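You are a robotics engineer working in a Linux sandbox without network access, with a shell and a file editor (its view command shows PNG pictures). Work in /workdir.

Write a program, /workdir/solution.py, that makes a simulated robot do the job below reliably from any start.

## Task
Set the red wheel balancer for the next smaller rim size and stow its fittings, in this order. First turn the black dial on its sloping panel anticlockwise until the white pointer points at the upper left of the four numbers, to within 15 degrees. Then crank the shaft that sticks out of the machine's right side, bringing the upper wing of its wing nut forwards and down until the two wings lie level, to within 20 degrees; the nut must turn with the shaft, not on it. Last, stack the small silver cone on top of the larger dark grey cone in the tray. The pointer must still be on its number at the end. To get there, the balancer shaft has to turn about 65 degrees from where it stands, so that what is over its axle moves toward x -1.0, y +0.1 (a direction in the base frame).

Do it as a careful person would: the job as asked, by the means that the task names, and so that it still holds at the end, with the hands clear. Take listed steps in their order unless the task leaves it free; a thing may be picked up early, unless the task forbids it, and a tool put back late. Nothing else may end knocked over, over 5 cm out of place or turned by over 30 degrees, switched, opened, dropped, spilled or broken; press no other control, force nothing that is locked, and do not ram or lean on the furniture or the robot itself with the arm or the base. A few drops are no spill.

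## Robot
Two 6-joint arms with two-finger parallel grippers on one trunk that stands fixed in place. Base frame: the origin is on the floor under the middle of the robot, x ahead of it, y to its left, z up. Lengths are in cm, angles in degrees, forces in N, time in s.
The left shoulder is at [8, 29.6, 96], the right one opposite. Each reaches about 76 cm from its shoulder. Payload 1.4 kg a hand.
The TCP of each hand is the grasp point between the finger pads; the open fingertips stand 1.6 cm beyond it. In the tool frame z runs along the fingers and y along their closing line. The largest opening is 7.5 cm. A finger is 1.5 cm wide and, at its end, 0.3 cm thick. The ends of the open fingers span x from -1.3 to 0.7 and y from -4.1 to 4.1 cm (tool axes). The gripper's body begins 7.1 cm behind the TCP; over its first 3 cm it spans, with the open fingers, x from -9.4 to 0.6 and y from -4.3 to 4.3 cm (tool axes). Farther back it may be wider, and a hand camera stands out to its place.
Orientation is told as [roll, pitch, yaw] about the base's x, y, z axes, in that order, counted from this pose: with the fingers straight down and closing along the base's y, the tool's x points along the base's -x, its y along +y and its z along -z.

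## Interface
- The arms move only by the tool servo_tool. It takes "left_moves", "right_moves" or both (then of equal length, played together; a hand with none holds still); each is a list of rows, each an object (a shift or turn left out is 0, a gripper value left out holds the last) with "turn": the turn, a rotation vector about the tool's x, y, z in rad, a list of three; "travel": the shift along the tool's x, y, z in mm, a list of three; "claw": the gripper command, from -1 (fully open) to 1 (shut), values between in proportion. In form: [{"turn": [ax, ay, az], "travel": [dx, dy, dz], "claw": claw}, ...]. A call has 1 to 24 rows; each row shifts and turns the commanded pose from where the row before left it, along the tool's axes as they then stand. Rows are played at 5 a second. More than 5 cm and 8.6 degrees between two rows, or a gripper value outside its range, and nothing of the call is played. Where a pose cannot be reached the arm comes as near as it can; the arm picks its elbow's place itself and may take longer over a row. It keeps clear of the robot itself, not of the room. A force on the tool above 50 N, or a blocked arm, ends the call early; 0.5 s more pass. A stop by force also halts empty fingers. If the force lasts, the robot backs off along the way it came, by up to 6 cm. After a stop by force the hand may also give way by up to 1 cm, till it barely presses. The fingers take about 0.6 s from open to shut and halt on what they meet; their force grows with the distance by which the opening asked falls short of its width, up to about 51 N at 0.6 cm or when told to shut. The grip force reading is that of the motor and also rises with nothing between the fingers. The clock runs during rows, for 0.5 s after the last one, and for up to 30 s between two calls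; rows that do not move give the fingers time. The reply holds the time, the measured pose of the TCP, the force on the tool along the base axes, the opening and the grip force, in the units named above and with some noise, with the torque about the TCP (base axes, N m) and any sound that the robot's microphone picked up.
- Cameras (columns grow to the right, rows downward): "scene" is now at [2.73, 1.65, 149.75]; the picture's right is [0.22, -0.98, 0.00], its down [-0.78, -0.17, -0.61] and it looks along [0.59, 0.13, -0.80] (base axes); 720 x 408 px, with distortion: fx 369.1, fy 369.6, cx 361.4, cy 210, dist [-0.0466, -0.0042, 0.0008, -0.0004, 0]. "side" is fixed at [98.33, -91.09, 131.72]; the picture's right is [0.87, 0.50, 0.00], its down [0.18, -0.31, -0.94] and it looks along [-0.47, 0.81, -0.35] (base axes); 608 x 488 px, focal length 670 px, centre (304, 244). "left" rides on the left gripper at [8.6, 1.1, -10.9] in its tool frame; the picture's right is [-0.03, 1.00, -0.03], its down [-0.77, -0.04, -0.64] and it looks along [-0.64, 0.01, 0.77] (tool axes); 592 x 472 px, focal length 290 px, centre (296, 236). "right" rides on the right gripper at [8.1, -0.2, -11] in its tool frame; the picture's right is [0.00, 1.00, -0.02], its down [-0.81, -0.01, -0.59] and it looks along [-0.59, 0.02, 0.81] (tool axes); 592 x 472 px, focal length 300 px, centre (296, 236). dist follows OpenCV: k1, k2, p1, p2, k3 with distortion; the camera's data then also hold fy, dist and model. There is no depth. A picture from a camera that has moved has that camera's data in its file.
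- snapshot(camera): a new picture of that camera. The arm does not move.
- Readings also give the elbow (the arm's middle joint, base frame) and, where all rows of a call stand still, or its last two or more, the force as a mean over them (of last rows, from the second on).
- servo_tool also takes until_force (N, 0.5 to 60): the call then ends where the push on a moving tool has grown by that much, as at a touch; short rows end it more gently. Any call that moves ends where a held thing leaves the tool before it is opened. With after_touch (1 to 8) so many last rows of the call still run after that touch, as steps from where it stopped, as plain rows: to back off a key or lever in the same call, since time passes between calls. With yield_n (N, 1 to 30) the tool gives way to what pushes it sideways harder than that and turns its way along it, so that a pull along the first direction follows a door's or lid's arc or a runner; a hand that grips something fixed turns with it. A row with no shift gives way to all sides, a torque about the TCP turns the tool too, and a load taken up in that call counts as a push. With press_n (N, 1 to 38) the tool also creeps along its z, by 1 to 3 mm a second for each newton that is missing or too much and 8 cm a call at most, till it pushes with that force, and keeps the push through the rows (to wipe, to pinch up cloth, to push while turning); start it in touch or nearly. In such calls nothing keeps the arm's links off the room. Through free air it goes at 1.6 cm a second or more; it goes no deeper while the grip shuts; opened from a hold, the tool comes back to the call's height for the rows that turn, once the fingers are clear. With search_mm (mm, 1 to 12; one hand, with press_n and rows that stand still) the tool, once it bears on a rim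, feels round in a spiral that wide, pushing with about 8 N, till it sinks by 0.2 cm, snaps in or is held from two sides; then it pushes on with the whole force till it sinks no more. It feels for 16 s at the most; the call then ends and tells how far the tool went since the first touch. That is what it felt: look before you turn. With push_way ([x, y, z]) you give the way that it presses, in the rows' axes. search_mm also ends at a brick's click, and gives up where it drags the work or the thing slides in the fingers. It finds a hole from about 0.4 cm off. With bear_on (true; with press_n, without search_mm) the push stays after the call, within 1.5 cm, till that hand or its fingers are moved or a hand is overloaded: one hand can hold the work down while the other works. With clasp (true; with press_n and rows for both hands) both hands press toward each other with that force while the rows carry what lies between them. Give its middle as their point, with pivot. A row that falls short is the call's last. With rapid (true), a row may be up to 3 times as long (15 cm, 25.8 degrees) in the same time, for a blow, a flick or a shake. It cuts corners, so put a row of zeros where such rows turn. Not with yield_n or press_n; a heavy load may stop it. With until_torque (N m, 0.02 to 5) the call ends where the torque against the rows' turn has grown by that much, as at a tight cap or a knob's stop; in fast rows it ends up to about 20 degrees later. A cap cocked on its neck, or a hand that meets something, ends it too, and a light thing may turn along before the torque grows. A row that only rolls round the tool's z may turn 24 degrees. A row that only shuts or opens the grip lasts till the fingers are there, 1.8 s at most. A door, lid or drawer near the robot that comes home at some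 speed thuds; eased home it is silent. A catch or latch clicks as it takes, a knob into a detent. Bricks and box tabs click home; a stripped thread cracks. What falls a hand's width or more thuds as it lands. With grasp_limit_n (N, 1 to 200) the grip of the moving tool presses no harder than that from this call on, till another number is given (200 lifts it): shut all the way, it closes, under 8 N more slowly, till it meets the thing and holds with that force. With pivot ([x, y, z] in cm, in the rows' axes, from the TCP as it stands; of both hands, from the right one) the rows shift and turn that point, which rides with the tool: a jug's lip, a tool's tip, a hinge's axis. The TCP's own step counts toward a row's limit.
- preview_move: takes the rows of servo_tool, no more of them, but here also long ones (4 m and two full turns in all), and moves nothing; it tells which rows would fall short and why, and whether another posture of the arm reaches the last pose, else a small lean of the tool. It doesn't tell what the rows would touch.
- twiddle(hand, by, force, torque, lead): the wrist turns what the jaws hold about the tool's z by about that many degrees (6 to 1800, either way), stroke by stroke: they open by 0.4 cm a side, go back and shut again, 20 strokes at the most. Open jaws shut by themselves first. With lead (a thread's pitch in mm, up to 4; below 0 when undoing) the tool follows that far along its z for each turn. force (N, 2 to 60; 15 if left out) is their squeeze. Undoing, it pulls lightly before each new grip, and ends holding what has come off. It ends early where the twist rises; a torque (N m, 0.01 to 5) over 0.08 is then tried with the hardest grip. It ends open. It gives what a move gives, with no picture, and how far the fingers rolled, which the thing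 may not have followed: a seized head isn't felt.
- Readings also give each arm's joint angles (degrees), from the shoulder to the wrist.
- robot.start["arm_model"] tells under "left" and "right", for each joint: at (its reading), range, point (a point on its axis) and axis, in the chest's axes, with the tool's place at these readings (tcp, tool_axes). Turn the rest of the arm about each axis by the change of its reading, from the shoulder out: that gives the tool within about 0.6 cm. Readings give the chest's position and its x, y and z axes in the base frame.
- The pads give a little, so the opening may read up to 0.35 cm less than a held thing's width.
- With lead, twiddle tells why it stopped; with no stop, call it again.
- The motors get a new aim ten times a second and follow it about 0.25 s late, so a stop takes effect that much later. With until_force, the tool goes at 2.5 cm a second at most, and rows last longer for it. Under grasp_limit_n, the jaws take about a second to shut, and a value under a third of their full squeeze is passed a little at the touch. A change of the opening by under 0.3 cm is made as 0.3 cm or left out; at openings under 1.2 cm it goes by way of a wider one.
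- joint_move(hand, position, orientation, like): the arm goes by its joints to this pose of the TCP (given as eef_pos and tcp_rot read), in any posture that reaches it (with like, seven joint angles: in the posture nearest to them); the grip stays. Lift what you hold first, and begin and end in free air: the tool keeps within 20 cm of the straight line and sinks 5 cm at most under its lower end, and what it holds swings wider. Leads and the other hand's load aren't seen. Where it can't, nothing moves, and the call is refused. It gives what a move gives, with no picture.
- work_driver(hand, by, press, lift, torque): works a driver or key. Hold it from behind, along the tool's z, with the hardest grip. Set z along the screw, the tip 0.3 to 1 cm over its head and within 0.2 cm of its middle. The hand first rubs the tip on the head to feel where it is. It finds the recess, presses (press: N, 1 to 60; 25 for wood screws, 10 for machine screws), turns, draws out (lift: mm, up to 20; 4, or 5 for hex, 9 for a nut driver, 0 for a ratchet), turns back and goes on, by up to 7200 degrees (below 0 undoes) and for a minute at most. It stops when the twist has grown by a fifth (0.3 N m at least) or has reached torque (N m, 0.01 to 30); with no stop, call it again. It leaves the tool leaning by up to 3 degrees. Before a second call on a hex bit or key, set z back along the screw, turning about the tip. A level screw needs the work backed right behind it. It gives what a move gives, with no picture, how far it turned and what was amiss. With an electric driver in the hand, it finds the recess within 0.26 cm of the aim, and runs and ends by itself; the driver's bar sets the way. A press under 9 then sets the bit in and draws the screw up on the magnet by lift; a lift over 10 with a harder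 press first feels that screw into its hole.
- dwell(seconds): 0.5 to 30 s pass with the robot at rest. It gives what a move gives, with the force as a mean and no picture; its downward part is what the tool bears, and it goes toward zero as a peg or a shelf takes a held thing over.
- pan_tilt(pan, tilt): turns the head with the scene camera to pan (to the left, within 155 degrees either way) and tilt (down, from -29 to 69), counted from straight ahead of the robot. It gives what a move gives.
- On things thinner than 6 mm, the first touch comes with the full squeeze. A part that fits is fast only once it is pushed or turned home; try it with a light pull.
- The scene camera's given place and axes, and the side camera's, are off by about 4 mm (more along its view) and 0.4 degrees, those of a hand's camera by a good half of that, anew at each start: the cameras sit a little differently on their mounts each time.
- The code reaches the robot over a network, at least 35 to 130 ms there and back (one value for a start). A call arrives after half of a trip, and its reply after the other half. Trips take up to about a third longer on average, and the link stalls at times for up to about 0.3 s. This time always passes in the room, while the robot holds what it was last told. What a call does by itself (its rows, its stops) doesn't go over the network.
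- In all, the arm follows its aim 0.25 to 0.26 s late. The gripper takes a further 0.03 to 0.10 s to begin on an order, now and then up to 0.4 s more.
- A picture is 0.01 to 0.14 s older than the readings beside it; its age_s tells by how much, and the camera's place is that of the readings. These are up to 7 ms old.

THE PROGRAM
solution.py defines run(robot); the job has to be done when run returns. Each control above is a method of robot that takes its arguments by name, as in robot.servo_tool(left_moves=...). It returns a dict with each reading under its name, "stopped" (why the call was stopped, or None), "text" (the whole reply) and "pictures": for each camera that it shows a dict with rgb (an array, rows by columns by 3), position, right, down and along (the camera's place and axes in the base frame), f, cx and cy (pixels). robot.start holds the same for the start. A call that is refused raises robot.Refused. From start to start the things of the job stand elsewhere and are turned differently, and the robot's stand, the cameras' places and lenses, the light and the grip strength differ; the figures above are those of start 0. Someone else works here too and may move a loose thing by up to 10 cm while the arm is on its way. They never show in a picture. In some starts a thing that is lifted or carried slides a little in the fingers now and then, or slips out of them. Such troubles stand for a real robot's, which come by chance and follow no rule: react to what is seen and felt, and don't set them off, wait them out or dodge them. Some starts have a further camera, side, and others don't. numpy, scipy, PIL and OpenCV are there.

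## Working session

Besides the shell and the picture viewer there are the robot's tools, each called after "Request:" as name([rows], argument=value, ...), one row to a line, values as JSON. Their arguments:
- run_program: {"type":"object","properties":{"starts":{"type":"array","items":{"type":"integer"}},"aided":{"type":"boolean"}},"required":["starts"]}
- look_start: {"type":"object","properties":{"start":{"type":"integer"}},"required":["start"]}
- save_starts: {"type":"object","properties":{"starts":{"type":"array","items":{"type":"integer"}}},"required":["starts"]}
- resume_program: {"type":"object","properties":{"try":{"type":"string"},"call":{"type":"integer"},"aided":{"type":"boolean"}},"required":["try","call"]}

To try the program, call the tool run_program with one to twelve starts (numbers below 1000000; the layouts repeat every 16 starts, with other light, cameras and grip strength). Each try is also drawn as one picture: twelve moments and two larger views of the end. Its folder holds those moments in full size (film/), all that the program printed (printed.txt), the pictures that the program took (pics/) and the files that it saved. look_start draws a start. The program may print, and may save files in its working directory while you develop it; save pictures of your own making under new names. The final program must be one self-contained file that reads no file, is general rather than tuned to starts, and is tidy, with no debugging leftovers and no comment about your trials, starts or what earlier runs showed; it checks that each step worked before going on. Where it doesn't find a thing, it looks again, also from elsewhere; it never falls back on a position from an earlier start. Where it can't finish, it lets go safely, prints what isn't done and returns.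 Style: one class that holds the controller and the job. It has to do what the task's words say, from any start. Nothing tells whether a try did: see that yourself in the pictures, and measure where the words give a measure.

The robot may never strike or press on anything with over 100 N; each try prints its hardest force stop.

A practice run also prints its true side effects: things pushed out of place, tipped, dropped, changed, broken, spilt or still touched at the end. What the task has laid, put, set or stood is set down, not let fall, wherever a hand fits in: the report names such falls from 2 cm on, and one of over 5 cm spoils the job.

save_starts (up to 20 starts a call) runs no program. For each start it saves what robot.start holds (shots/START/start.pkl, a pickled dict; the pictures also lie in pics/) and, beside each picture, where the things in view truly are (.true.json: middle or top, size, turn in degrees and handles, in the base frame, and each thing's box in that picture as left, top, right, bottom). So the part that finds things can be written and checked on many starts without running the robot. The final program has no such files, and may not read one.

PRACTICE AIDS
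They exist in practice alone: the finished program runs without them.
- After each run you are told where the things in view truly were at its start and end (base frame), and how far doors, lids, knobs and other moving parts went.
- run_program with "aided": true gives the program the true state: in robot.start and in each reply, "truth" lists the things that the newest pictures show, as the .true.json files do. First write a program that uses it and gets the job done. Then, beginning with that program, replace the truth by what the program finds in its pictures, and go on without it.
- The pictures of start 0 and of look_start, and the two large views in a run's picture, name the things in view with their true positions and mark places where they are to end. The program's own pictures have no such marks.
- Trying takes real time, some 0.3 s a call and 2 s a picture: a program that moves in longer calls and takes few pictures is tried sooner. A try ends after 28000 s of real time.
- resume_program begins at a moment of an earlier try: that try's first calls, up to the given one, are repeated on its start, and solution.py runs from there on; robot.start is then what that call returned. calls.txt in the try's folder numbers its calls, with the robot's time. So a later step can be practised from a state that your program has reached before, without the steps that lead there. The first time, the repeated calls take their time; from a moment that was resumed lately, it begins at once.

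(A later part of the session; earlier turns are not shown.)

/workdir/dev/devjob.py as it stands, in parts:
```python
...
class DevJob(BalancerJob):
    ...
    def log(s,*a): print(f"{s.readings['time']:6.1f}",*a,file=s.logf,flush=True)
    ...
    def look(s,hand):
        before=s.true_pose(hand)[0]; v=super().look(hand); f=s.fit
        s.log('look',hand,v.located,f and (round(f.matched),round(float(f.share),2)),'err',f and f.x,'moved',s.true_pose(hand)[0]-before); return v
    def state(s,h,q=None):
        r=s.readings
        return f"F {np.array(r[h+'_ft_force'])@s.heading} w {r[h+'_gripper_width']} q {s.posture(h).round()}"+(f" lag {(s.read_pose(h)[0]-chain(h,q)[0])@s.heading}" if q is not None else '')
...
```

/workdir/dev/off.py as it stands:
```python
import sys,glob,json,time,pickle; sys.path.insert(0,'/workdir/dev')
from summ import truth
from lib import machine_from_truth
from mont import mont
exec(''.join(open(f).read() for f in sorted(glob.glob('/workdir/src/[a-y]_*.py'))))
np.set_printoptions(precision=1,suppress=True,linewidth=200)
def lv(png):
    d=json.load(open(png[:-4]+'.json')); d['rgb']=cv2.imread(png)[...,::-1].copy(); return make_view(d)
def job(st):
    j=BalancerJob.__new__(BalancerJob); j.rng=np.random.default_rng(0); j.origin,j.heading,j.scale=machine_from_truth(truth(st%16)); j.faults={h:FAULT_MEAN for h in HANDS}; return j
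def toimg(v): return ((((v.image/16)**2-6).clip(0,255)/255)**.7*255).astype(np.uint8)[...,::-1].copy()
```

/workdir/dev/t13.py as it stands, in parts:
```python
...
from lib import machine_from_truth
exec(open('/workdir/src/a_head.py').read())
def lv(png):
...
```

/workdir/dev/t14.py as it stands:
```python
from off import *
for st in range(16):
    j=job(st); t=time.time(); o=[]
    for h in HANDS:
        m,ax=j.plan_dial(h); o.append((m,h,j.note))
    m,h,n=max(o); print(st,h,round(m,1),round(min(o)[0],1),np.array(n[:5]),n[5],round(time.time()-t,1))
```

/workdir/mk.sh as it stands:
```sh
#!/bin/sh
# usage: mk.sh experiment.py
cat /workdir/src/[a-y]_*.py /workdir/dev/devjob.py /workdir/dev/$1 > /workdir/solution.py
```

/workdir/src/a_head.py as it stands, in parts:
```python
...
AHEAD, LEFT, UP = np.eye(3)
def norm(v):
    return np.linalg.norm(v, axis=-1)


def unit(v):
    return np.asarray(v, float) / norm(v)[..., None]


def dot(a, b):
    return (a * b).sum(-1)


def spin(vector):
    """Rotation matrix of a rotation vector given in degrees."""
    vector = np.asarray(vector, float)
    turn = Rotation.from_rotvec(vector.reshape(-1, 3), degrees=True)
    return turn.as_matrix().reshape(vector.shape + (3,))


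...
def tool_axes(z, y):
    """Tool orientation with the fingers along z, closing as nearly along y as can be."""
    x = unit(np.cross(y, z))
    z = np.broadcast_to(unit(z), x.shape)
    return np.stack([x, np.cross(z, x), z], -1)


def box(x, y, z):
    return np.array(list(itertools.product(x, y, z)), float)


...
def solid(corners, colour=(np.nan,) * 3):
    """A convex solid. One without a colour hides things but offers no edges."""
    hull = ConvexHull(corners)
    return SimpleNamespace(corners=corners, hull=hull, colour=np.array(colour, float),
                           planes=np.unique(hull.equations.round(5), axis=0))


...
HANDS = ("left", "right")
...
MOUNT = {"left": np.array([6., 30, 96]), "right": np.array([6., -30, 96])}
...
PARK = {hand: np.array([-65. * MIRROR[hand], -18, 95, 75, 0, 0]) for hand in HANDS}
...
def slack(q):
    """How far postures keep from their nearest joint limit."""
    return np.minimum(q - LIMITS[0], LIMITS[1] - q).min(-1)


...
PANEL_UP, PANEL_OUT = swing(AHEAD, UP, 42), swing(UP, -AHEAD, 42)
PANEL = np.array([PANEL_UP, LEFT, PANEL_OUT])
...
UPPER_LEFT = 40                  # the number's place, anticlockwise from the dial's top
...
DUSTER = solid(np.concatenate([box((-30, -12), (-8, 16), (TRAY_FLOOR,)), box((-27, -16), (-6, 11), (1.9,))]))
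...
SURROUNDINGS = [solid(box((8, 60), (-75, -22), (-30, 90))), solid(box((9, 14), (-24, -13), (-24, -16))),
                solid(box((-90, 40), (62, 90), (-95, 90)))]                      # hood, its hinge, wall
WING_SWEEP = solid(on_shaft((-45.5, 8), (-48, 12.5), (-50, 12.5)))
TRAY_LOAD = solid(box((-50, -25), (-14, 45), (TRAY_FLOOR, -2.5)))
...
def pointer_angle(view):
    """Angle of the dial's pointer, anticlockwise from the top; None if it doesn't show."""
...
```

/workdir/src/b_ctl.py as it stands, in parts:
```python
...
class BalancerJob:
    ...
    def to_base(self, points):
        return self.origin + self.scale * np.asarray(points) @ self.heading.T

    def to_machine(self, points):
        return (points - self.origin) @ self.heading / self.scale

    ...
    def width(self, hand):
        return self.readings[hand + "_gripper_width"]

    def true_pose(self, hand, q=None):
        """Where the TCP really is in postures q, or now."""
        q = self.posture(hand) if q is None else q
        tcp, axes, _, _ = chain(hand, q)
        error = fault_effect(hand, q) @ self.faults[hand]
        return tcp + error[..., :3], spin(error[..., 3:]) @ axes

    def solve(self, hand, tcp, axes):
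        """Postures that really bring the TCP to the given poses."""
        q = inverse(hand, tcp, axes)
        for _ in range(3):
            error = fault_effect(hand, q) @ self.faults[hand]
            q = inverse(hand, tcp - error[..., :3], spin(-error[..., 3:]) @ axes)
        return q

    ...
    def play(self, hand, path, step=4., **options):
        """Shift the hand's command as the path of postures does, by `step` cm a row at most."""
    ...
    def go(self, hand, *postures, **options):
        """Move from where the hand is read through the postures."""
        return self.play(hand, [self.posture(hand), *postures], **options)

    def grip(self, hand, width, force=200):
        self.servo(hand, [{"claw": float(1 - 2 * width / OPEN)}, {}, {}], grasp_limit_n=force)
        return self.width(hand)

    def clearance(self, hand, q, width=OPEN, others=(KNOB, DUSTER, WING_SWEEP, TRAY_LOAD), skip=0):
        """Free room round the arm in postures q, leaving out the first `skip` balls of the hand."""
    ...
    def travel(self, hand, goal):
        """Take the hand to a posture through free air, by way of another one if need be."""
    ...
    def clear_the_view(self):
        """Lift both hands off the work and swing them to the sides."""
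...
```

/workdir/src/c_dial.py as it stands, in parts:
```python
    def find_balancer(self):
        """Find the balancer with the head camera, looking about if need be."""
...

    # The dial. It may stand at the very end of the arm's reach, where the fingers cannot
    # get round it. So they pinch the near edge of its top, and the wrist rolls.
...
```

Request:
run_program(starts=[5,7,0], aided=true)

```text
start 5: the program ran to its end; ended at 92 s after 59 calls; force stops 0; side effects: the hand isn't clear of balancer rim; picture: runs/011_start5/film.png
truly, at the start (base frame, cm): rim size dial middle [79.6, 4.9, 93.4], turned to 160.0 degrees (shut 0.0, open 240.0); balancer shaft middle [51.9, -29.5, 70.7], turned to 25.0 degrees (shut 0.0, open 360.0); centring cone middle [45.6, 13.7, 87.5], turned -93.0 degrees; centring cone middle [48.9, 2.6, 87.8], turned -28.0 degrees; spanner middle [44.5, 36.3, 86.1], turned -99.0 degrees; weights bag middle [62.0, 32.7, 87.0]; wheel weight middle [35.9, 32.1, 86.2], turned -88.0 degrees; wheel weight middle [35.5, 17.4, 86.1], turned -70.0 degrees; wheel weight middle [35.9, 45.8, 86.1], turned 85.0 degrees; crumpled duster middle [59.9, 9.9, 88.7], its own corners [[49.0, 20.2, 85.9], [52.5, -2.8, 85.9], [70.6, 0.7, 87.3], [66.8, 22.5, 85.8]], 51% lying open; balancer wing nut middle [51.4, -40.0, 70.7], turned to 0.0 degrees (shut 0.0, open 180.0); wheel weight middle [34.8, 2.2, 86.1], turned 123.0 degrees
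truly, at the end (base frame, cm): rim size dial middle [79.6, 4.9, 93.4], turned to 165.4 degrees (shut 0.0, open 240.0); balancer shaft middle [51.9, -29.5, 70.7], turned to 25.0 degrees (shut 0.0, open 360.0); centring cone middle [45.6, 13.7, 87.5], turned -93.0 degrees; centring cone middle [48.9, 2.6, 87.8], turned -28.0 degrees; balancer start button middle [77.8, -5.9, 91.7], slid to -0.0 (shut 0.0, open 0.6); balancer calibrate button middle [82.9, -6.2, 96.3], slid to -0.0 (shut 0.0, open 0.6); crumpled duster middle [58.3, 9.9, 88.9], its own corners [[48.8, 20.7, 85.9], [52.4, -2.7, 85.9], [69.2, 0.4, 85.8], [64.4, 23.2, 85.8]], 48% lying open; weights bag middle [62.0, 32.7, 87.0]; wheel weight middle [34.8, 2.2, 86.1], turned 123.0 degrees; wheel weight middle [35.5, 17.4, 86.1], turned -70.0 degrees; spanner middle [44.5, 36.3, 86.1], turned -99.0 degrees
truly, parts that move: rim size dial turns from 0 (shut) to 240 (open) degrees: 160 at the start, 125.2 to 170.9 on the way, 165.4 at the end; balancer shaft turns from 0 (shut) to 360 (open) degrees: 25 at the start, 25 to 25 on the way, 25 at the end; balancer wing nut turns from 0 (shut) to 180 (open) degrees: 0 at the start, 0 to 0 on the way, 0 at the end; balancer calibrate button slides from 0 (shut) to 6 (open) mm: -0 at the start, -0 to -0 on the way, -0 at the end; balancer start button slides from 0 (shut) to 6 (open) mm: -0 at the start, -0 to -0 on the way, -0 at the end

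start 7: the program ran to its end; ended at 83 s after 59 calls; force stops 0; side effects: the hand isn't clear of balancer rim; picture: runs/011_start7/film.png
truly, at the start (base frame, cm): rim size dial middle [77.9, -4.3, 95.7], turned to 160.0 degrees (shut 0.0, open 240.0); balancer shaft middle [34.9, -15.7, 72.8], turned to 25.0 degrees (shut 0.0, open 360.0); centring cone middle [55.7, 23.2, 89.7], turned -129.0 degrees; centring cone middle [47.1, 9.7, 89.9], turned 69.0 degrees; wheel weight middle [39.2, 20.5, 88.3], turned -98.0 degrees; wheel weight middle [48.6, 30.0, 88.4], turned -115.0 degrees; balancer wing nut middle [28.2, -23.9, 72.8], turned to 0.0 degrees (shut 0.0, open 180.0); wheel weight middle [59.4, 43.0, 88.3], turned -124.0 degrees; balancer start button middle [70.0, -12.0, 93.9], slid to -0.0 (shut 0.0, open 0.6); balancer calibrate button middle [74.1, -15.3, 98.7], slid to -0.0 (shut 0.0, open 0.6); crumpled duster middle [65.0, 11.6, 90.9], its own corners [[62.8, 26.4, 88.0], [51.3, 6.4, 88.1], [67.9, -2.3, 89.5], [78.1, 17.8, 88.0]], 53% lying open; spanner middle [68.5, 42.8, 88.3], turned -125.0 degrees; wheel weight middle [67.4, 55.2, 88.3], turned -124.0 degrees
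truly, at the end (base frame, cm): rim size dial middle [77.9, -4.3, 95.7], turned to 129.6 degrees (shut 0.0, open 240.0); balancer shaft middle [34.9, -15.7, 72.8], turned to 25.0 degrees (shut 0.0, open 360.0); centring cone middle [55.7, 23.2, 89.7], turned -129.0 degrees; centring cone middle [47.1, 9.7, 89.9], turned 69.0 degrees; balancer calibrate button middle [74.1, -15.3, 98.7], slid to -0.0 (shut 0.0, open 0.6); crumpled duster middle [65.0, 11.6, 90.9], its own corners [[62.8, 26.4, 88.0], [51.3, 6.4, 88.1], [67.9, -2.3, 89.5], [78.1, 17.8, 88.0]], 53% lying open; weights bag middle [80.4, 28.8, 89.3]; wheel weight middle [39.2, 20.5, 88.3], turned -98.0 degrees; wheel weight middle [48.6, 30.0, 88.4], turned -115.0 degrees
truly, parts that move: rim size dial turns from 0 (shut) to 240 (open) degrees: 160 at the start, 118 to 160.1 on the way, 129.6 at the end; balancer shaft turns from 0 (shut) to 360 (open) degrees: 25 at the start, 25 to 25 on the way, 25 at the end; balancer wing nut turns from 0 (shut) to 180 (open) degrees: 0 at the start, 0 to 0 on the way, 0 at the end; balancer start button slides from 0 (shut) to 6 (open) mm: -0 at the start, -0 to -0 on the way, -0 at the end; balancer calibrate button slides from 0 (shut) to 6 (open) mm: -0 at the start, -0 to -0 on the way, -0 at the end

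start 0: the program ran to its end; ended at 101 s after 58 calls; force stops 0; side effects: the hand isn't clear of balancer rim; picture: runs/011_start0/film.png
truly, at the start (base frame, cm): rim size dial middle [70.3, 19.2, 86.3], turned to 160.0 degrees (shut 0.0, open 240.0); balancer shaft middle [44.6, -12.2, 65.4], turned to 25.0 degrees (shut 0.0, open 360.0); centring cone middle [39.2, 27.6, 80.8], turned -93.0 degrees; centring cone middle [38.4, 12.7, 81.0], turned 82.0 degrees; wheel weight middle [30.3, 30.3, 79.6], turned 104.0 degrees; wheel weight middle [30.2, 17.1, 79.6], turned -62.0 degrees; crumpled duster middle [52.1, 24.0, 82.0], its own corners [[42.3, 33.5, 79.3], [44.5, 13.3, 79.3], [61.9, 15.4, 80.6], [58.8, 35.6, 79.3]], 53% lying open; wheel weight middle [30.6, 44.3, 79.6], turned -83.0 degrees; spanner middle [38.0, 48.2, 79.5], turned -94.0 degrees; weights bag middle [54.4, 44.9, 80.4]; wheel weight middle [30.6, 57.4, 79.6], turned -95.0 degrees; balancer wing nut middle [44.1, -21.8, 65.4], turned to -0.0 degrees (shut 0.0, open 180.0); balancer start button middle [68.6, 9.3, 84.7], slid to -0.0 (shut 0.0, open 0.6)
truly, at the end (base frame, cm): rim size dial middle [70.3, 19.2, 86.3], turned to 235.6 degrees (shut 0.0, open 240.0); balancer shaft middle [44.6, -12.2, 65.4], turned to 25.0 degrees (shut 0.0, open 360.0); centring cone middle [39.2, 27.6, 80.8], turned -93.0 degrees; centring cone middle [38.4, 12.7, 81.0], turned 82.0 degrees; balancer start button middle [68.6, 9.3, 84.7], slid to -0.0 (shut 0.0, open 0.6); balancer calibrate button middle [73.3, 9.0, 89.0], slid to -0.0 (shut 0.0, open 0.6); crumpled duster middle [52.1, 24.0, 82.0], its own corners [[42.3, 33.5, 79.3], [44.5, 13.3, 79.3], [61.9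, 15.4, 80.6], [58.8, 35.6, 79.3]], 53% lying open; weights bag middle [54.4, 44.9, 80.4]; wheel weight middle [30.2, 17.1, 79.6], turned -62.0 degrees; wheel weight middle [30.3, 30.3, 79.6], turned 104.0 degrees; spanner middle [38.0, 48.2, 79.5], turned -94.0 degrees
truly, parts that move: rim size dial turns from 0 (shut) to 240 (open) degrees: 160 at the start, 160 to 235.8 on the way, 235.6 at the end; balancer shaft turns from 0 (shut) to 360 (open) degrees: 25 at the start, 25 to 25 on the way, 25 at the end; balancer wing nut turns from 0 (shut) to 180 (open) degrees: -0 at the start, -0 to -0 on the way, -0 at the end; balancer start button slides from 0 (shut) to 6 (open) mm: -0 at the start, -0 to -0 on the way, -0 at the end; balancer calibrate button slides from 0 (shut) to 6 (open) mm: -0 at the start, -0 to -0 on the way, -0 at the end
```

```bash
cd /workdir && for s in 5 7 0; do echo == $s; cut -c1-150 runs/011_start$s/log.txt | sed 's/ q \[[^]]*\]//' | grep -v "look" ; done
```

```text
== 5
  29.8 plan left 2.6 [ 1.8 -1.6 15.2 33.4  6.1] [-19.7  76.2  29.2   0.6  17.  -62.7]
  35.1 == depth 1.4 10 -40.0 -40.0
  37.0 in -39.0 F [-10.6   2.5   2.3] w 4.0 lag [ 0.  -0.   0.9]
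  42.9 shut -39.0 F [-1.7 -0.1  2.6] w 3.4 lag [ 0.1 -0.1  1.1]
  44.3 0 ptr -24.0 -24.7 F [-6.2  1.1  3.3] w 3.18 lag [0.2 0.3 0.6]
  45.8 20 ptr -5.0 -5.2 F [-9.6  1.4  4.4] w 3.11 lag [0.1 0.4 0.5]
  49.0 out -6.0 F [13.1 -3.2 -0.9] w 4.0 lag [0.4 0.5 0.1]
  51.4 == depth 1.0 10 -6.0 -6.0
  52.9 in -6.0 F [-8.4  3.2  0.5] w 4.0 lag [-0.5 -0.3 -0.1]
  58.9 shut -6.0 F [-3.4  1.2  2.1] w 1.15 lag [-0.3 -0.4  0.3]
  60.3 0 ptr -18.0 -17.6 F [-19.8   5.5   3.6] w 1.04 lag [-0.4 -0.5  0.1]
  62.3 -20 ptr -43.0 -43.0 F [-14.5   5.    2. ] w 0.78 lag [-0.7 -0.3  0.3]
  66.0 out -50.8 F [10.7 -3.  -1.5] w 3.96 lag [-0.5 -0.2 -2.2]
  68.2 == depth 1.4 20 -50.0 -50.8
  70.0 in -50.9 F [-10.6   3.    3.4] w 3.96 lag [-0.5 -0.4  2.6]
  73.8 shut -50.9 F [-7.1  1.5  0.3] w 0.0 lag [-0.1 -0.1  2.2]
  75.2 0 ptr -51.0 -50.8 F [ 3.  -1.4  0.6] w 0.0 lag [ 0.  -0.2  1.7]
  76.6 20 ptr -45.0 -45.7 F [-6.3  2.   0.9] w 0.0 lag [0.1 0.1 1.7]
  79.5 out -45.4 F [12.4 -4.4 -2.3] w 4.0 lag [0.2 0.1 0.2]
  81.9 == depth 0.7 10 -45.0 -45.4
  83.4 in -45.4 F [-9.   2.4  1.4] w 4.0 lag [-0.3 -0.2  1.5]
  86.8 shut -45.4 F [-4.7  1.9  1. ] w 0.0 lag [-0.3 -0.3  1.7]
  88.1 0 ptr -45.0 -45.4 F [-11.7   2.6   0. ] w 0.0 lag [-0.3 -0.5  1.1]
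  89.6 -20 ptr -46.0 -45.4 F [ 7.6 -3.7  1.4] w 0.0 lag [-0.3 -0.5  1.9]
  92.2 out -45.4 F [ 8.8 -2.7 -1.1] w 4.0 lag [-0.2 -0.2 -0.6]
== 7
  27.1 plan right -0.7 [-0.2 -2.3 15.4 46.4  0.7] [ 21.3  64.4  46.2  -4.9 -18.8  80.3]
  33.1 == depth 1.4 10 -39.0 -40.0
  34.9 in -40.0 F [-5.9 -8.2  0. ] w 4.0 lag [ 0.1 -0.   0.2]
  36.2 shut -40.1 F [-1.3 -1.9  1.4] w 3.72 lag [ 0.1 -0.   0.1]
  37.6 0 ptr -15.0 -22.9 F [-4.7 -6.2  0.3] w 3.36 lag [-0.  -0.  -0.2]
  39.5 20 ptr -1.0 -1.2 F [1.1 5.6 3.2] w 3.08 lag [-0.1  0.1 -0. ]
  42.3 out -1.2 F [4.6 8.  0.2] w 3.98 lag [ 0.5 -0.1 -1.3]
  44.7 == depth 1.0 10 5.0 -1.2
  46.5 in -1.2 F [ -6.6 -12.8  -2. ] w 3.98 lag [-0.3  0.   2.2]
  49.8 shut -1.2 F [1.6 2.5 0.6] w 0.0 lag [-0.2  0.1  2.1]
  51.2 0 ptr None -2.6 F [ 7.4 16.1 -0.1] w 0.0 lag [-0.2  0.4  0.7]
  52.6 -20 ptr None -2.6 F [ 3.6  7.2 -0.1] w 0.0 lag [-0.3  0.4  0.9]
  55.4 out -2.7 F [ 4.4  7.4 -0.2] w 4.0 lag [-0.1  0.2  0.1]
  57.7 == depth 1.4 20 -1.0 -2.7
  59.5 in -2.7 F [ -9.8 -15.9   3.3] w 4.03 lag [-0.7 -0.5  2.5]
  62.8 shut -0.2 F [-0.3 -0.9  0.8] w 0.0 lag [-0.2 -0.1  2. ]
  64.2 0 ptr 4.0 -0.2 F [-4.9 -8.3 -0.7] w 0.0 lag [-0.  -0.1  2. ]
  65.6 20 ptr 1.0 -0.2 F [-0.1 -2.1  0. ] w 0.0 lag [ 0.3 -0.3  2.1]
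  69.5 out -0.2 F [4.1 7.  0.4] w 4.0 lag [ 0.2 -0.2  0.1]
  71.8 == depth 0.7 10 0.0 -0.2
  73.3 in -0.2 F [-4.7 -9.6 -1.6] w 4.0 lag [-0.3  0.1  1.2]
  76.6 shut 2.0 F [-2.2 -3.3  0.9] w 0.56 lag [ 0.1 -0.6  0.6]
  78.5 0 ptr 3.0 2.0 F [ 0.3 -0.1  4.6] w 0.45 lag [ 0.3 -1.   0.7]
  80.1 -20 ptr -2.0 -3.4 F [-1.7 -1.6  5.1] w 0.48 lag [ 0.4 -1.2  0.7]
  82.7 out -9.6 F [ 4.6  8.4 -1.3] w 3.98 lag [ 0.2 -0.1 -0.8]
== 0
  28.2 plan left 4.2 [ 1.8 -0.2 15.5 29.5  1.1] [-23.   74.3  29.2  31.7  43.3  21.9]
  35.3 == depth 1.4 10 -40.0 -40.0
  37.0 in -40.0 F [-7.6  2.1  1.8] w 4.0 lag [ 0.  -0.2  0.9]
  40.6 shut -58.1 F [-4.4  0.5  2.2] w 0.0 lag [-0.5 -0.2  0.9]
  42.0 0 ptr -47.0 -58.4 F [-0.7  0.2 -0.2] w 0.0 lag [-0.3 -0.2  0. ]
  43.6 20 ptr -53.0 -58.1 F [-0.4  0.2 -1. ] w 0.0 lag [-0.4 -0.3 -1.1]
  51.1 out -72.4 F [ 8.6 -4.2  0.4] w 4.0 lag [-0.2 -0.3 -0.8]
  53.7 == depth 1.0 10 -73.0 -72.4
  55.3 in -72.4 F [-6.4  2.8 -0.5] w 4.0 lag [ 0.1 -0.2  1.4]
  61.3 shut -72.4 F [-2.9  0.1  1.2] w 1.5 lag [-0.1  0.1  1. ]
  62.7 0 ptr -72.0 -72.0 F [-8.3  2.4  0.3] w 0.0 lag [ 0.4 -0.5  2. ]
  64.2 -20 ptr -73.0 -72.0 F [ 1.5 -0.7  2.2] w 0.0 lag [0.3 0.1 1.8]
  67.2 out -84.7 F [ 6.3 -2.4 -1.6] w 4.0 lag [0.  0.5 0. ]
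  69.6 == depth 1.4 20 -84.0 -84.7
  71.8 in -84.7 F [-3.  -0.3  1.5] w 4.0 lag [-0.2 -0.6  0.1]
  74.8 shut -109.2 F [-2.1 -1.8  3.7] w 0.0 lag [-0.7 -0.2  0.7]
  76.2 0 ptr 71.0 -109.3 F [ 5.  -2.2 -2. ] w 0.0 lag [-0.6 -0.  -2. ]
  77.7 20 ptr -108.0 -109.3 F [-6.7  0.9 -0.7] w 0.0 lag [-0.6 -0.2 -1.9]
  85.3 out -111.2 F [16.7 -3.7 -6.1] w 0.7 lag [ 0.4  0.4 -3.1]
  87.7 == depth 0.7 10 -114.0 -113.5
  89.5 in -113.5 F [-9.4  2.8 -0.8] w 4.0 lag [-0.  -0.   0.4]
  95.5 shut -113.4 F [-3.5  0.2  1. ] w 1.43 lag [-0.1  0.2  0.5]
  97.0 0 ptr -115.0 -114.2 F [-17.    4.6   1.1] w 0.0 lag [-0.1 -0.6  0.9]
  98.7 -20 ptr -114.0 -114.5 F [-0.6 -2.2  2.7] w 0.0 lag [ 0.2 -0.8  1.1]
 101.4 out -115.6 F [ 9.7 -3.3 -0.9] w 4.0 lag [-0.1  0.5 -1.3]
```

```bash
cd /workdir && python3 - <<'EOF'
s=open('src/c_dial.py').read()
s=s[:s.index('    # The dial.')]+'''    # The dial. It may stand at the very end of the arm's reach, so the fingers
    # pinch it aslant where they must, and the wrist rolls in short strokes.

    def knob_posture(self, hand, axes, roll, back=0):
        """Posture that takes the knob with these tool axes rolled anticlockwise, or stands `back` from there."""
        axes = axes @ spin(-roll * UP)
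        rising = axes[..., 1] * np.where(axes[..., 1] @ PANEL_OUT < 0, -1, 1)[..., None]
        over = unit(rising - dot(rising, PANEL_OUT)[..., None] * PANEL_OUT)
        tips = .55 * PANEL_OUT + 1.8 * (rising - over)
        return self.solve(hand, self.to_base(tips - (1.6 + back) / self.scale * axes[..., 2]), self.heading @ axes)

    def plan_dial(self, hand):
        """The merit of the best tool axes (machine frame) for turning the knob, and those axes."""
        count = 2000
        fingers = unit(-self.to_machine(MOUNT[hand])) - .3 * UP + self.rng.normal(0, .3, (count, 3))
        axes = tool_axes(fingers, self.rng.normal(0, 1, (count, 3)))
        for spread in (6, 2, 0):
            q = np.array([self.knob_posture(hand, axes, roll, back) for roll, back in ((-STROKE, 3), (-STROKE, 0), (STROKE, 0))])
            room = self.clearance(hand, q, 5, (WING_SWEEP, TRAY_LOAD), skip=6).min(0)
            soft_room = self.clearance(hand, q, 5, (DUSTER,), skip=6).min(0)
            tilt = np.max([np.abs((axes @ spin(roll * UP))[:, :, 1] @ PANEL_OUT) for roll in (-STROKE, STROKE)], 0)
            slant = norm(np.cross(axes[:, :, 2], PANEL_OUT))
            short = norm(self.true_pose(hand, q[1:])[0] - self.origin).max(0) - 2.8
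            merit = (3 * np.minimum(room, 1.2) + .8 * np.minimum(soft_room, 2) + np.minimum(slack(q).min(0), 10) / 4
                     + np.minimum(q[..., 2].min(0), 45) / 25 - 5 * short.clip(0) - 6 * tilt ** 2 - 3 * slant ** 2)
            best = axes[merit.argmax()]
            k = merit.argmax(); self.note = (room[k], soft_room[k], slack(q).min(0)[k], np.degrees(np.arcsin(slant[k])), np.degrees(np.arcsin(tilt[k])), q[1, k])  # DEV
            axes = best @ spin(self.rng.normal(0, spread, (count // 4, 3)) * [1, 1, 2])
        return merit.max(), best

    def read_pointer(self, hand, axes):
        """The pointer's angle, from the first place before the dial where it shows."""
        for back, rise in ((3, 1), (6, 5), (10, 9)):
            tcp, held = self.true_pose(hand, self.knob_posture(hand, axes, 0, back))
            self.go(hand, self.solve(hand, tcp + rise * UP, held))
            view = self.look(hand)
            angle = pointer_angle(view) if view.located else None
            if angle is not None:
                return angle
        raise RuntimeError("the dial's pointer cannot be seen")

    def set_dial(self):
        plans = {hand: self.plan_dial(hand) for hand in HANDS}
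        hand = max(HANDS, key=lambda side: plans[side][0])
        axes = plans[hand][1]
        self.grip(hand, 5)
        for back, rise in ((7, 7), (4, 3)):
            tcp, held = self.true_pose(hand, self.knob_posture(hand, axes, 0, back))
            self.travel(hand, self.solve(hand, tcp + rise * UP, held))
            self.look(hand)
            if back > 4:
                axes = self.plan_dial(hand)[1]
        self.log('plan', hand, np.array(self.note[:5]), self.note[5])  # DEV
        for _ in range(12):
            missing = UPPER_LEFT - self.read_pointer(hand, axes)
            self.log('missing', missing, round(self.T['rim size dial']['now'] - 80) if self.T else '')  # DEV
            if abs(missing) <= 6:
                break
            self.stroke_dial(hand, axes, np.clip(.55 * missing, -STROKE, STROKE))
        else:
            raise RuntimeError("the pointer does not come to its number")
        tcp, held = self.true_pose(hand)
        self.go(hand, self.solve(hand, tcp + 6 * UP - 4 * held[:, 2], held))
        self.travel(hand, PARK[hand])

    def stroke_dial(self, hand, axes, roll):
        """Pinch the knob, roll the hand anticlockwise from -roll to roll, and let go."""
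        tilt = abs((axes @ spin(roll * UP))[:, 1] @ PANEL_OUT)
        opening = self.scale * np.interp(tilt, (.15, .55), (5.8, 4.7))
        self.grip(hand, opening)
        for back in (4, 3.2, 2.4):
            self.go(hand, self.knob_posture(hand, axes, -roll, back))
        self.look(hand)
        for back in (1.7, 1.1, .5, 0):
            q = self.knob_posture(hand, axes, -roll, back)
            if not self.go(hand, q, until_force=35):
                break
            self.log('  in', back, self.state(hand, q))  # DEV
        if self.grip(hand, 0, 12) > 1:
            self.log('  shut', self.state(hand, q))  # DEV
            self.play(hand, [self.knob_posture(hand, axes, r) for r in np.linspace(-roll, roll, 8)])
        self.log('  rolled', self.state(hand, self.knob_posture(hand, axes, roll)))  # DEV
        self.grip(hand, max(self.width(hand) + .8, 4.2))
        self.play(hand, [self.knob_posture(hand, axes, roll, back) for back in (0, 3.5)], step=1.5)
'''
open('src/c_dial.py','w').write(s)
s=open('src/a_head.py').read()
s=s.replace("AXLE =","STROKE = 23                      # the wrist rolls this far to either side in one stroke\nAXLE =")
open('src/a_head.py','w').write(s)
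EOF
OMP_NUM_THREADS=1 python3 dev/t14.py
cat > dev/x1.py <<'EOF'
def run(robot):
    j=DevJob(robot); j.clear_the_view(); j.find_balancer(); j.set_dial()
EOF
./mk.sh x1.py
```

```text
0 left 9.4 -11.1 [ 2.   2.  10.4  4.6  4.3] [ -6.5  54.5  61.5  15.6   1.6 -61.8] 1.3
1 left 9.4 -34.1 [ 2.2  2.  10.6  5.5  5.5] [ -3.9  61.5  45.1  24.3   5.7 -61.7] 1.1
2 left 4.9 -85.6 [ 3.   0.6 11.1 27.2 27.1] [  2.6  67.9  26.3  15.4   5.9 -61. ] 1.2
3 right 7.6 -11.2 [ 2.   2.  28.4 42.5 15.6] [ 19.4  60.1  42.2   9.1 -15.8 -12.2] 1.2
4 right 7.6 -27.1 [ 2.1  2.1 26.7 40.8 15.3] [ 16.4  61.2  40.5   9.9 -17.2 -11.6] 1.1
5 left 2.0 -13.8 [ 1.7 -1.2 10.1 33.8 32.8] [-20.   76.5  25.1   1.2  17.  -62. ] 1.2
6 left 3.2 -43.2 [ 2.1 -0.6 10.1 31.  30. ] [ -9.7  72.5  26.2   6.4   5.4 -62. ] 1.1
7 right -1.2 -6.4 [-0.5 -0.5  9.6 56.8 20.3] [ 22.3  73.8  23.4   3.1  -8.  -16.7] 1.2
8 right 6.7 -26.4 [ 1.9  1.9 17.  48.4 17.1] [ 16.5  64.6  30.8  15.   -8.4 -18.3] 1.2
9 left 1.9 1.0 [ 1.8 -3.   9.8 30.8 30. ] [-23.2  81.4  37.5 -10.8 -11.5 108. ] 1.1
10 left 9.2 -54.1 [ 1.8  1.8 10.1  6.1  5.8] [  2.1  64.8  48.3  17.    1.2 -62.1] 1.2
11 left 2.4 -80.3 [ 1.9 -1.1  9.9 32.5 31.1] [ -2.   73.3  24.1   6.2   7.5 -62.1] 1.1
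12 left 3.7 -39.6 [ 2.6 -0.1  9.9 29.4 29.2] [-13.2  73.3  23.7  10.6  16.  -61.8] 1.2
13 left 6.6 -66.9 [ 3.1  0.7 10.3 22.  22. ] [ -3.6  75.6  30.    9.1  11.2 -61.8] 1.1
14 right 9.2 -68.9 [ 2.3  2.2 31.9 17.2  6.8] [ -0.3  50.6  45.6  35.4 -19.7 -16.2] 1.2
15 left 8.8 -6.8 [ 2.3  1.9 10.3 13.9 12.3] [-16.1  66.6  41.6  18.5  17.1 -61.9] 1.1
```

```bash
cd /workdir && python3 - <<'EOF'
s=open('src/a_head.py').read()
s=s.replace('''                solid(box((-90, 40), (62, 90), (-95, 90)))]                      # hood, its hinge, wall''','''                solid(box((-90, 40), (62, 90), (-95, 90))),                      # hood, its hinge, wall
                solid(box((-4, 6.7), (-12.8, -8.9), (0, 2.2)) @ PANEL)]          # a guard over the buttons''')
open('src/a_head.py','w').write(s)
EOF
./mk.sh x1.py; OMP_NUM_THREADS=1 python3 dev/t14.py | egrep "^(3|7|8|9) "
```

```text
3 right 7.5 -11.2 [ 2.   2.  20.6 38.9 14.3] [ 20.6  63.9  34.4  14.4 -21.6  -7.7] 1.2
7 right -1.2 -6.4 [-0.5 -0.5  9.6 56.8 20.3] [ 22.3  73.8  23.4   3.1  -8.  -16.7] 1.2
8 right 6.0 -26.4 [ 1.3  1.3 10.4 43.3 19.7] [ 19.5  69.3  24.1  15.4 -22.4 -14.1] 1.2
9 left 1.9 0.7 [ 1.5 -3.   9.8 30.8 30. ] [-23.2  81.4  37.5 -10.8 -11.5 108. ] 1.2
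```

Request:
run_program(starts=[5,7,0,9,8,11], aided=true)

```text
start 5: the program ran to its end; ended at 110 s after 79 calls; force stops 0; side effects: none; picture: runs/012_start5/film.png
truly, at the start (base frame, cm): rim size dial middle [79.6, 4.9, 93.4], turned to 160.0 degrees (shut 0.0, open 240.0); balancer shaft middle [51.9, -29.5, 70.7], turned to 25.0 degrees (shut 0.0, open 360.0); centring cone middle [45.6, 13.7, 87.5], turned -93.0 degrees; centring cone middle [48.9, 2.6, 87.8], turned -28.0 degrees; spanner middle [44.5, 36.3, 86.1], turned -99.0 degrees; weights bag middle [62.0, 32.7, 87.0]; wheel weight middle [35.9, 32.1, 86.2], turned -88.0 degrees; wheel weight middle [35.5, 17.4, 86.1], turned -70.0 degrees; wheel weight middle [35.9, 45.8, 86.1], turned 85.0 degrees; crumpled duster middle [59.9, 9.9, 88.7], its own corners [[49.0, 20.2, 85.9], [52.5, -2.8, 85.9], [70.6, 0.7, 87.3], [66.8, 22.5, 85.8]], 51% lying open; balancer wing nut middle [51.4, -40.0, 70.7], turned to 0.0 degrees (shut 0.0, open 180.0); wheel weight middle [34.8, 2.2, 86.1], turned 123.0 degrees
truly, at the end (base frame, cm): rim size dial middle [79.6, 4.9, 93.4], turned to 76.1 degrees (shut 0.0, open 240.0); balancer shaft middle [51.9, -29.5, 70.7], turned to 25.0 degrees (shut 0.0, open 360.0); centring cone middle [45.6, 13.7, 87.5], turned -93.0 degrees; centring cone middle [48.9, 2.6, 87.8], turned -28.0 degrees; wheel weight middle [35.9, 45.8, 86.1], turned 85.0 degrees; wheel weight middle [35.9, 32.1, 86.2], turned -88.0 degrees; spanner middle [44.5, 36.3, 86.1], turned -99.0 degrees
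truly, parts that move: rim size dial turns from 0 (shut) to 240 (open) degrees: 160 at the start, 76.1 to 160.3 on the way, 76.1 at the end; balancer shaft turns from 0 (shut) to 360 (open) degrees: 25 at the start, 25 to 25 on the way, 25 at the end; balancer wing nut turns from 0 (shut) to 180 (open) degrees: 0 at the start, 0 to 0 on the way, 0 at the end; balancer start button slides from 0 (shut) to 6 (open) mm: -0 at the start, -0 to -0 on the way, -0 at the end; balancer calibrate button slides from 0 (shut) to 6 (open) mm: -0 at the start, -0 to -0 on the way, -0 at the end

start 7: the program crashed; ended at 250 s after 197 calls; force stops 0; side effects: the hand isn't clear of balancer rim; picture: runs/012_start7/film.png
truly, at the start (base frame, cm): rim size dial middle [77.9, -4.3, 95.7], turned to 160.0 degrees (shut 0.0, open 240.0); balancer shaft middle [34.9, -15.7, 72.8], turned to 25.0 degrees (shut 0.0, open 360.0); centring cone middle [55.7, 23.2, 89.7], turned -129.0 degrees; centring cone middle [47.1, 9.7, 89.9], turned 69.0 degrees; wheel weight middle [39.2, 20.5, 88.3], turned -98.0 degrees; wheel weight middle [48.6, 30.0, 88.4], turned -115.0 degrees; balancer wing nut middle [28.2, -23.9, 72.8], turned to 0.0 degrees (shut 0.0, open 180.0); wheel weight middle [59.4, 43.0, 88.3], turned -124.0 degrees; balancer start button middle [70.0, -12.0, 93.9], slid to -0.0 (shut 0.0, open 0.6); balancer calibrate button middle [74.1, -15.3, 98.7], slid to -0.0 (shut 0.0, open 0.6); crumpled duster middle [65.0, 11.6, 90.9], its own corners [[62.8, 26.4, 88.0], [51.3, 6.4, 88.1], [67.9, -2.3, 89.5], [78.1, 17.8, 88.0]], 53% lying open; spanner middle [68.5, 42.8, 88.3], turned -125.0 degrees; wheel weight middle [67.4, 55.2, 88.3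], turned -124.0 degrees
truly, at the end (base frame, cm): rim size dial middle [77.9, -4.3, 95.7], turned to 77.4 degrees (shut 0.0, open 240.0); balancer shaft middle [34.9, -15.7, 72.8], turned to 25.0 degrees (shut 0.0, open 360.0); centring cone middle [55.7, 23.2, 89.7], turned -129.0 degrees; centring cone middle [47.1, 9.7, 89.9], turned 69.0 degrees; balancer start button middle [70.0, -12.0, 93.9], slid to -0.0 (shut 0.0, open 0.6); balancer calibrate button middle [74.1, -15.3, 98.7], slid to -0.0 (shut 0.0, open 0.6); crumpled duster middle [65.0, 11.6, 90.9], its own corners [[62.8, 26.4, 88.0], [51.3, 6.4, 88.1], [67.9, -2.3, 89.5], [78.1, 17.8, 88.0]], 53% lying open; weights bag middle [80.4, 28.8, 89.3]; wheel weight middle [39.2, 20.5, 88.3], turned -98.0 degrees; wheel weight middle [48.6, 30.0, 88.4], turned -115.0 degrees
truly, parts that move: rim size dial turns from 0 (shut) to 240 (open) degrees: 160 at the start, 46.5 to 160 on the way, 77.4 at the end; balancer shaft turns from 0 (shut) to 360 (open) degrees: 25 at the start, 25 to 25 on the way, 25 at the end; balancer wing nut turns from 0 (shut) to 180 (open) degrees: 0 at the start, 0 to 0 on the way, 0 at the end; balancer start button slides from 0 (shut) to 6 (open) mm: -0 at the start, -0 to -0 on the way, -0 at the end; balancer calibrate button slides from 0 (shut) to 6 (open) mm: -0 at the start, -0 to -0 on the way, -0 at the end
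Traceback (most recent call last):
  File "solution.py", line 747, in run
    j=DevJob(robot); j.clear_the_view(); j.find_balancer(); j.set_dial()
                                                            ~~~~~~~~~~^^
  File "solution.py", line 692, in set_dial
    raise RuntimeError("the pointer does not come to its number")
RuntimeError: the pointer does not come to its number

start 0: the program ran to its end; ended at 81 s after 47 calls; force stops 0; side effects: none; picture: runs/012_start0/film.png
truly, at the start (base frame, cm): rim size dial middle [70.3, 19.2, 86.3], turned to 160.0 degrees (shut 0.0, open 240.0); balancer shaft middle [44.6, -12.2, 65.4], turned to 25.0 degrees (shut 0.0, open 360.0); centring cone middle [39.2, 27.6, 80.8], turned -93.0 degrees; centring cone middle [38.4, 12.7, 81.0], turned 82.0 degrees; wheel weight middle [30.3, 30.3, 79.6], turned 104.0 degrees; wheel weight middle [30.2, 17.1, 79.6], turned -62.0 degrees; crumpled duster middle [52.1, 24.0, 82.0], its own corners [[42.3, 33.5, 79.3], [44.5, 13.3, 79.3], [61.9, 15.4, 80.6], [58.8, 35.6, 79.3]], 53% lying open; wheel weight middle [30.6, 44.3, 79.6], turned -83.0 degrees; spanner middle [38.0, 48.2, 79.5], turned -94.0 degrees; weights bag middle [54.4, 44.9, 80.4]; wheel weight middle [30.6, 57.4, 79.6], turned -95.0 degrees; balancer wing nut middle [44.1, -21.8, 65.4], turned to -0.0 degrees (shut 0.0, open 180.0); balancer start button middle [68.6, 9.3, 84.7], slid to -0.0 (shut 0.0, open 0.6)
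truly, at the end (base frame, cm): rim size dial middle [70.3, 19.2, 86.3], turned to 79.0 degrees (shut 0.0, open 240.0); balancer shaft middle [44.6, -12.2, 65.4], turned to 25.0 degrees (shut 0.0, open 360.0); centring cone middle [39.2, 27.6, 80.8], turned -93.0 degrees; centring cone middle [38.4, 12.7, 81.0], turned 82.0 degrees; wheel weight middle [30.6, 44.3, 79.6], turned -83.0 degrees; wheel weight middle [30.6, 57.4, 79.6], turned -95.0 degrees; spanner middle [38.0, 48.2, 79.5], turned -94.0 degrees; wheel weight middle [30.3, 30.3, 79.6], turned 104.0 degrees
truly, parts that move: rim size dial turns from 0 (shut) to 240 (open) degrees: 160 at the start, 79 to 160 on the way, 79 at the end; balancer shaft turns from 0 (shut) to 360 (open) degrees: 25 at the start, 25 to 25 on the way, 25 at the end; balancer wing nut turns from 0 (shut) to 180 (open) degrees: -0 at the start, -0 to -0 on the way, -0 at the end; balancer start button slides from 0 (shut) to 6 (open) mm: -0 at the start, -0 to -0 on the way, -0 at the end; balancer calibrate button slides from 0 (shut) to 6 (open) mm: -0 at the start, -0 to -0 on the way, -0 at the end

start 9: the program ran to its end; ended at 122 s after 79 calls; force stops 0; side effects: none; picture: runs/012_start9/film.png
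truly, at the start (base frame, cm): rim size dial middle [77.2, -0.1, 84.7], turned to 160.0 degrees (shut 0.0, open 240.0); balancer shaft middle [37.4, -2.7, 64.2], turned to 25.0 degrees (shut 0.0, open 360.0); centring cone middle [62.4, 27.9, 79.3], turned -140.0 degrees; centring cone middle [55.4, 20.4, 79.5], turned 143.0 degrees; wheel weight middle [47.3, 26.8, 78.1], turned -109.0 degrees; balancer wing nut middle [30.1, -8.7, 64.2], turned to 0.0 degrees (shut 0.0, open 180.0); wheel weight middle [57.0, 36.2, 78.1], turned -120.0 degrees; crumpled duster middle [68.5, 16.2, 80.4], its own corners [[68.4, 30.0, 77.9], [55.6, 14.8, 77.9], [68.6, 3.4, 79.0], [81.3, 19.0, 77.8]], 52% lying open
truly, at the end (base frame, cm): rim size dial middle [77.2, -0.1, 84.7], turned to 79.3 degrees (shut 0.0, open 240.0); balancer shaft middle [37.4, -2.7, 64.2], turned to 25.0 degrees (shut 0.0, open 360.0); centring cone middle [62.4, 27.9, 79.3], turned -140.0 degrees; centring cone middle [55.4, 20.4, 79.5], turned 143.0 degrees; balancer hood middle [59.3, -54.9, 110.9], turned to -0.0 degrees (shut 58.0, open 0.0)
truly, parts that move: rim size dial turns from 0 (shut) to 240 (open) degrees: 160 at the start, 79.2 to 160.1 on the way, 79.3 at the end; balancer shaft turns from 0 (shut) to 360 (open) degrees: 25 at the start, 25 to 25 on the way, 25 at the end; balancer wing nut turns from 0 (shut) to 180 (open) degrees: 0 at the start, 0 to 0 on the way, 0 at the end; balancer hood turns from 58 (shut) to 0 (open) degrees: -0 at the start, -0 to -0 on the way, -0 at the end; balancer start button slides from 0 (shut) to 6 (open) mm: -0 at the start, -0 to -0 on the way, -0 at the end; balancer calibrate button slides from 0 (shut) to 6 (open) mm: -0 at the start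, -0 to -0 on the way, -0 at the end

start 8: the program crashed; ended at 258 s after 194 calls; force stops 0; side effects: the hand isn't clear of balancer rim; picture: runs/012_start8/film.png
truly, at the start (base frame, cm): rim size dial middle [76.8, -13.1, 96.6], turned to 160.0 degrees (shut 0.0, open 240.0); balancer shaft middle [32.5, -20.7, 73.4], turned to 25.0 degrees (shut 0.0, open 360.0); centring cone middle [56.9, 16.6, 90.5], turned -134.0 degrees; centring cone middle [49.2, 8.1, 90.8], turned -44.0 degrees; wheel weight middle [51.7, 25.3, 89.1], turned -111.0 degrees; wheel weight middle [41.5, 15.6, 89.2], turned 73.0 degrees; balancer wing nut middle [25.0, -28.4, 73.4], turned to 0.0 degrees (shut 0.0, open 180.0); wheel weight middle [61.7, 36.7, 89.1], turned -121.0 degrees; balancer start button middle [68.2, -20.1, 94.8], slid to -0.0 (shut 0.0, open 0.6); spanner middle [72.2, 34.5, 89.1], turned -140.0 degrees; balancer calibrate button middle [72.0, -23.8, 99.6], slid to -0.0 (shut 0.0, open 0.6); wheel weight middle [70.8, 46.7, 89.1], turned -135.0 degrees; crumpled duster middle [64.9, 4.0, 92.0], its own corners [[64.3, 19.1, 88.9], [50.6, 0.4, 88.9], [66.2, -10.1, 89.9], [78.4, 8.7, 88.8]], 49% lying open; weights bag middle [82.1, 20.2, 90.0]
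truly, at the end (base frame, cm): rim size dial middle [76.8, -13.1, 96.6], turned to 123.3 degrees (shut 0.0, open 240.0); balancer shaft middle [32.5, -20.7, 73.4], turned to 25.0 degrees (shut 0.0, open 360.0); centring cone middle [56.9, 16.6, 90.5], turned -134.0 degrees; centring cone middle [49.2, 8.1, 90.8], turned -44.0 degrees; balancer start button middle [68.2, -20.1, 94.8], slid to -0.0 (shut 0.0, open 0.6); balancer calibrate button middle [72.0, -23.8, 99.6], slid to -0.0 (shut 0.0, open 0.6); crumpled duster middle [64.9, 4.0, 92.0], its own corners [[64.3, 19.1, 88.9], [50.6, 0.4, 88.9], [66.2, -10.1, 89.9], [78.4, 8.7, 88.8]], 49% lying open; weights bag middle [82.1, 20.2, 90.0]; wheel weight middle [41.5, 15.6, 89.2], turned 73.0 degrees; wheel weight middle [51.7, 25.3, 89.1], turned -111.0 degrees
truly, parts that move: rim size dial turns from 0 (shut) to 240 (open) degrees: 160 at the start, 118.4 to 170.7 on the way, 123.3 at the end; balancer shaft turns from 0 (shut) to 360 (open) degrees: 25 at the start, 25 to 25 on the way, 25 at the end; balancer wing nut turns from 0 (shut) to 180 (open) degrees: 0 at the start, 0 to 0 on the way, 0 at the end; balancer start button slides from 0 (shut) to 6 (open) mm: -0 at the start, -0 to -0 on the way, -0 at the end; balancer calibrate button slides from 0 (shut) to 6 (open) mm: -0 at the start, -0 to -0 on the way, -0 at the end
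Traceback (most recent call last):
  File "solution.py", line 747, in run
    j=DevJob(robot); j.clear_the_view(); j.find_balancer(); j.set_dial()
                                                            ~~~~~~~~~~^^
  File "solution.py", line 692, in set_dial
    raise RuntimeError("the pointer does not come to its number")
RuntimeError: the pointer does not come to its number

start 11: the program ran to its end; ended at 89 s after 62 calls; force stops 0; side effects: none; picture: runs/012_start11/film.png
truly, at the start (base frame, cm): rim size dial middle [83.1, 25.7, 96.4], turned to 160.0 degrees (shut 0.0, open 240.0); balancer shaft middle [60.5, -12.9, 73.3], turned to 25.0 degrees (shut 0.0, open 360.0); centring cone middle [47.8, 29.5, 90.3], turned -84.0 degrees; centring cone middle [53.4, 14.3, 90.6], turned -135.0 degrees; wheel weight middle [36.7, 44.5, 89.0], turned -73.0 degrees; wheel weight middle [34.5, 59.9, 89.0], turned -80.0 degrees; wheel weight middle [35.6, 31.1, 89.0], turned -67.0 degrees; spanner middle [42.6, 52.9, 88.9], turned -82.0 degrees; balancer wing nut middle [61.6, -23.5, 73.3], turned to 0.0 degrees (shut 0.0, open 180.0); wheel weight middle [39.5, 15.2, 89.0], turned -50.0 degrees; weights bag middle [61.4, 50.7, 90.0]
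truly, at the end (base frame, cm): rim size dial middle [83.1, 25.7, 96.4], turned to 79.5 degrees (shut 0.0, open 240.0); balancer shaft middle [60.5, -12.9, 73.3], turned to 25.0 degrees (shut 0.0, open 360.0); centring cone middle [47.8, 29.5, 90.3], turned -84.0 degrees; centring cone middle [53.3, 14.3, 90.6], turned -135.0 degrees; wheel weight middle [34.5, 59.9, 89.0], turned -80.0 degrees; wheel weight middle [36.7, 44.5, 89.0], turned -73.0 degrees; spanner middle [42.6, 52.9, 88.9], turned -82.0 degrees; wheel weight middle [35.6, 31.1, 89.0], turned -67.0 degrees
truly, parts that move: rim size dial turns from 0 (shut) to 240 (open) degrees: 160 at the start, 73.3 to 161.2 on the way, 79.5 at the end; balancer shaft turns from 0 (shut) to 360 (open) degrees: 25 at the start, 25 to 25 on the way, 25 at the end; balancer wing nut turns from 0 (shut) to 180 (open) degrees: 0 at the start, 0 to 0 on the way, 0 at the end; balancer start button slides from 0 (shut) to 6 (open) mm: -0 at the start, -0 to -0 on the way, -0 at the end; balancer calibrate button slides from 0 (shut) to 6 (open) mm: -0 at the start, -0 to -0 on the way, -0 at the end
```

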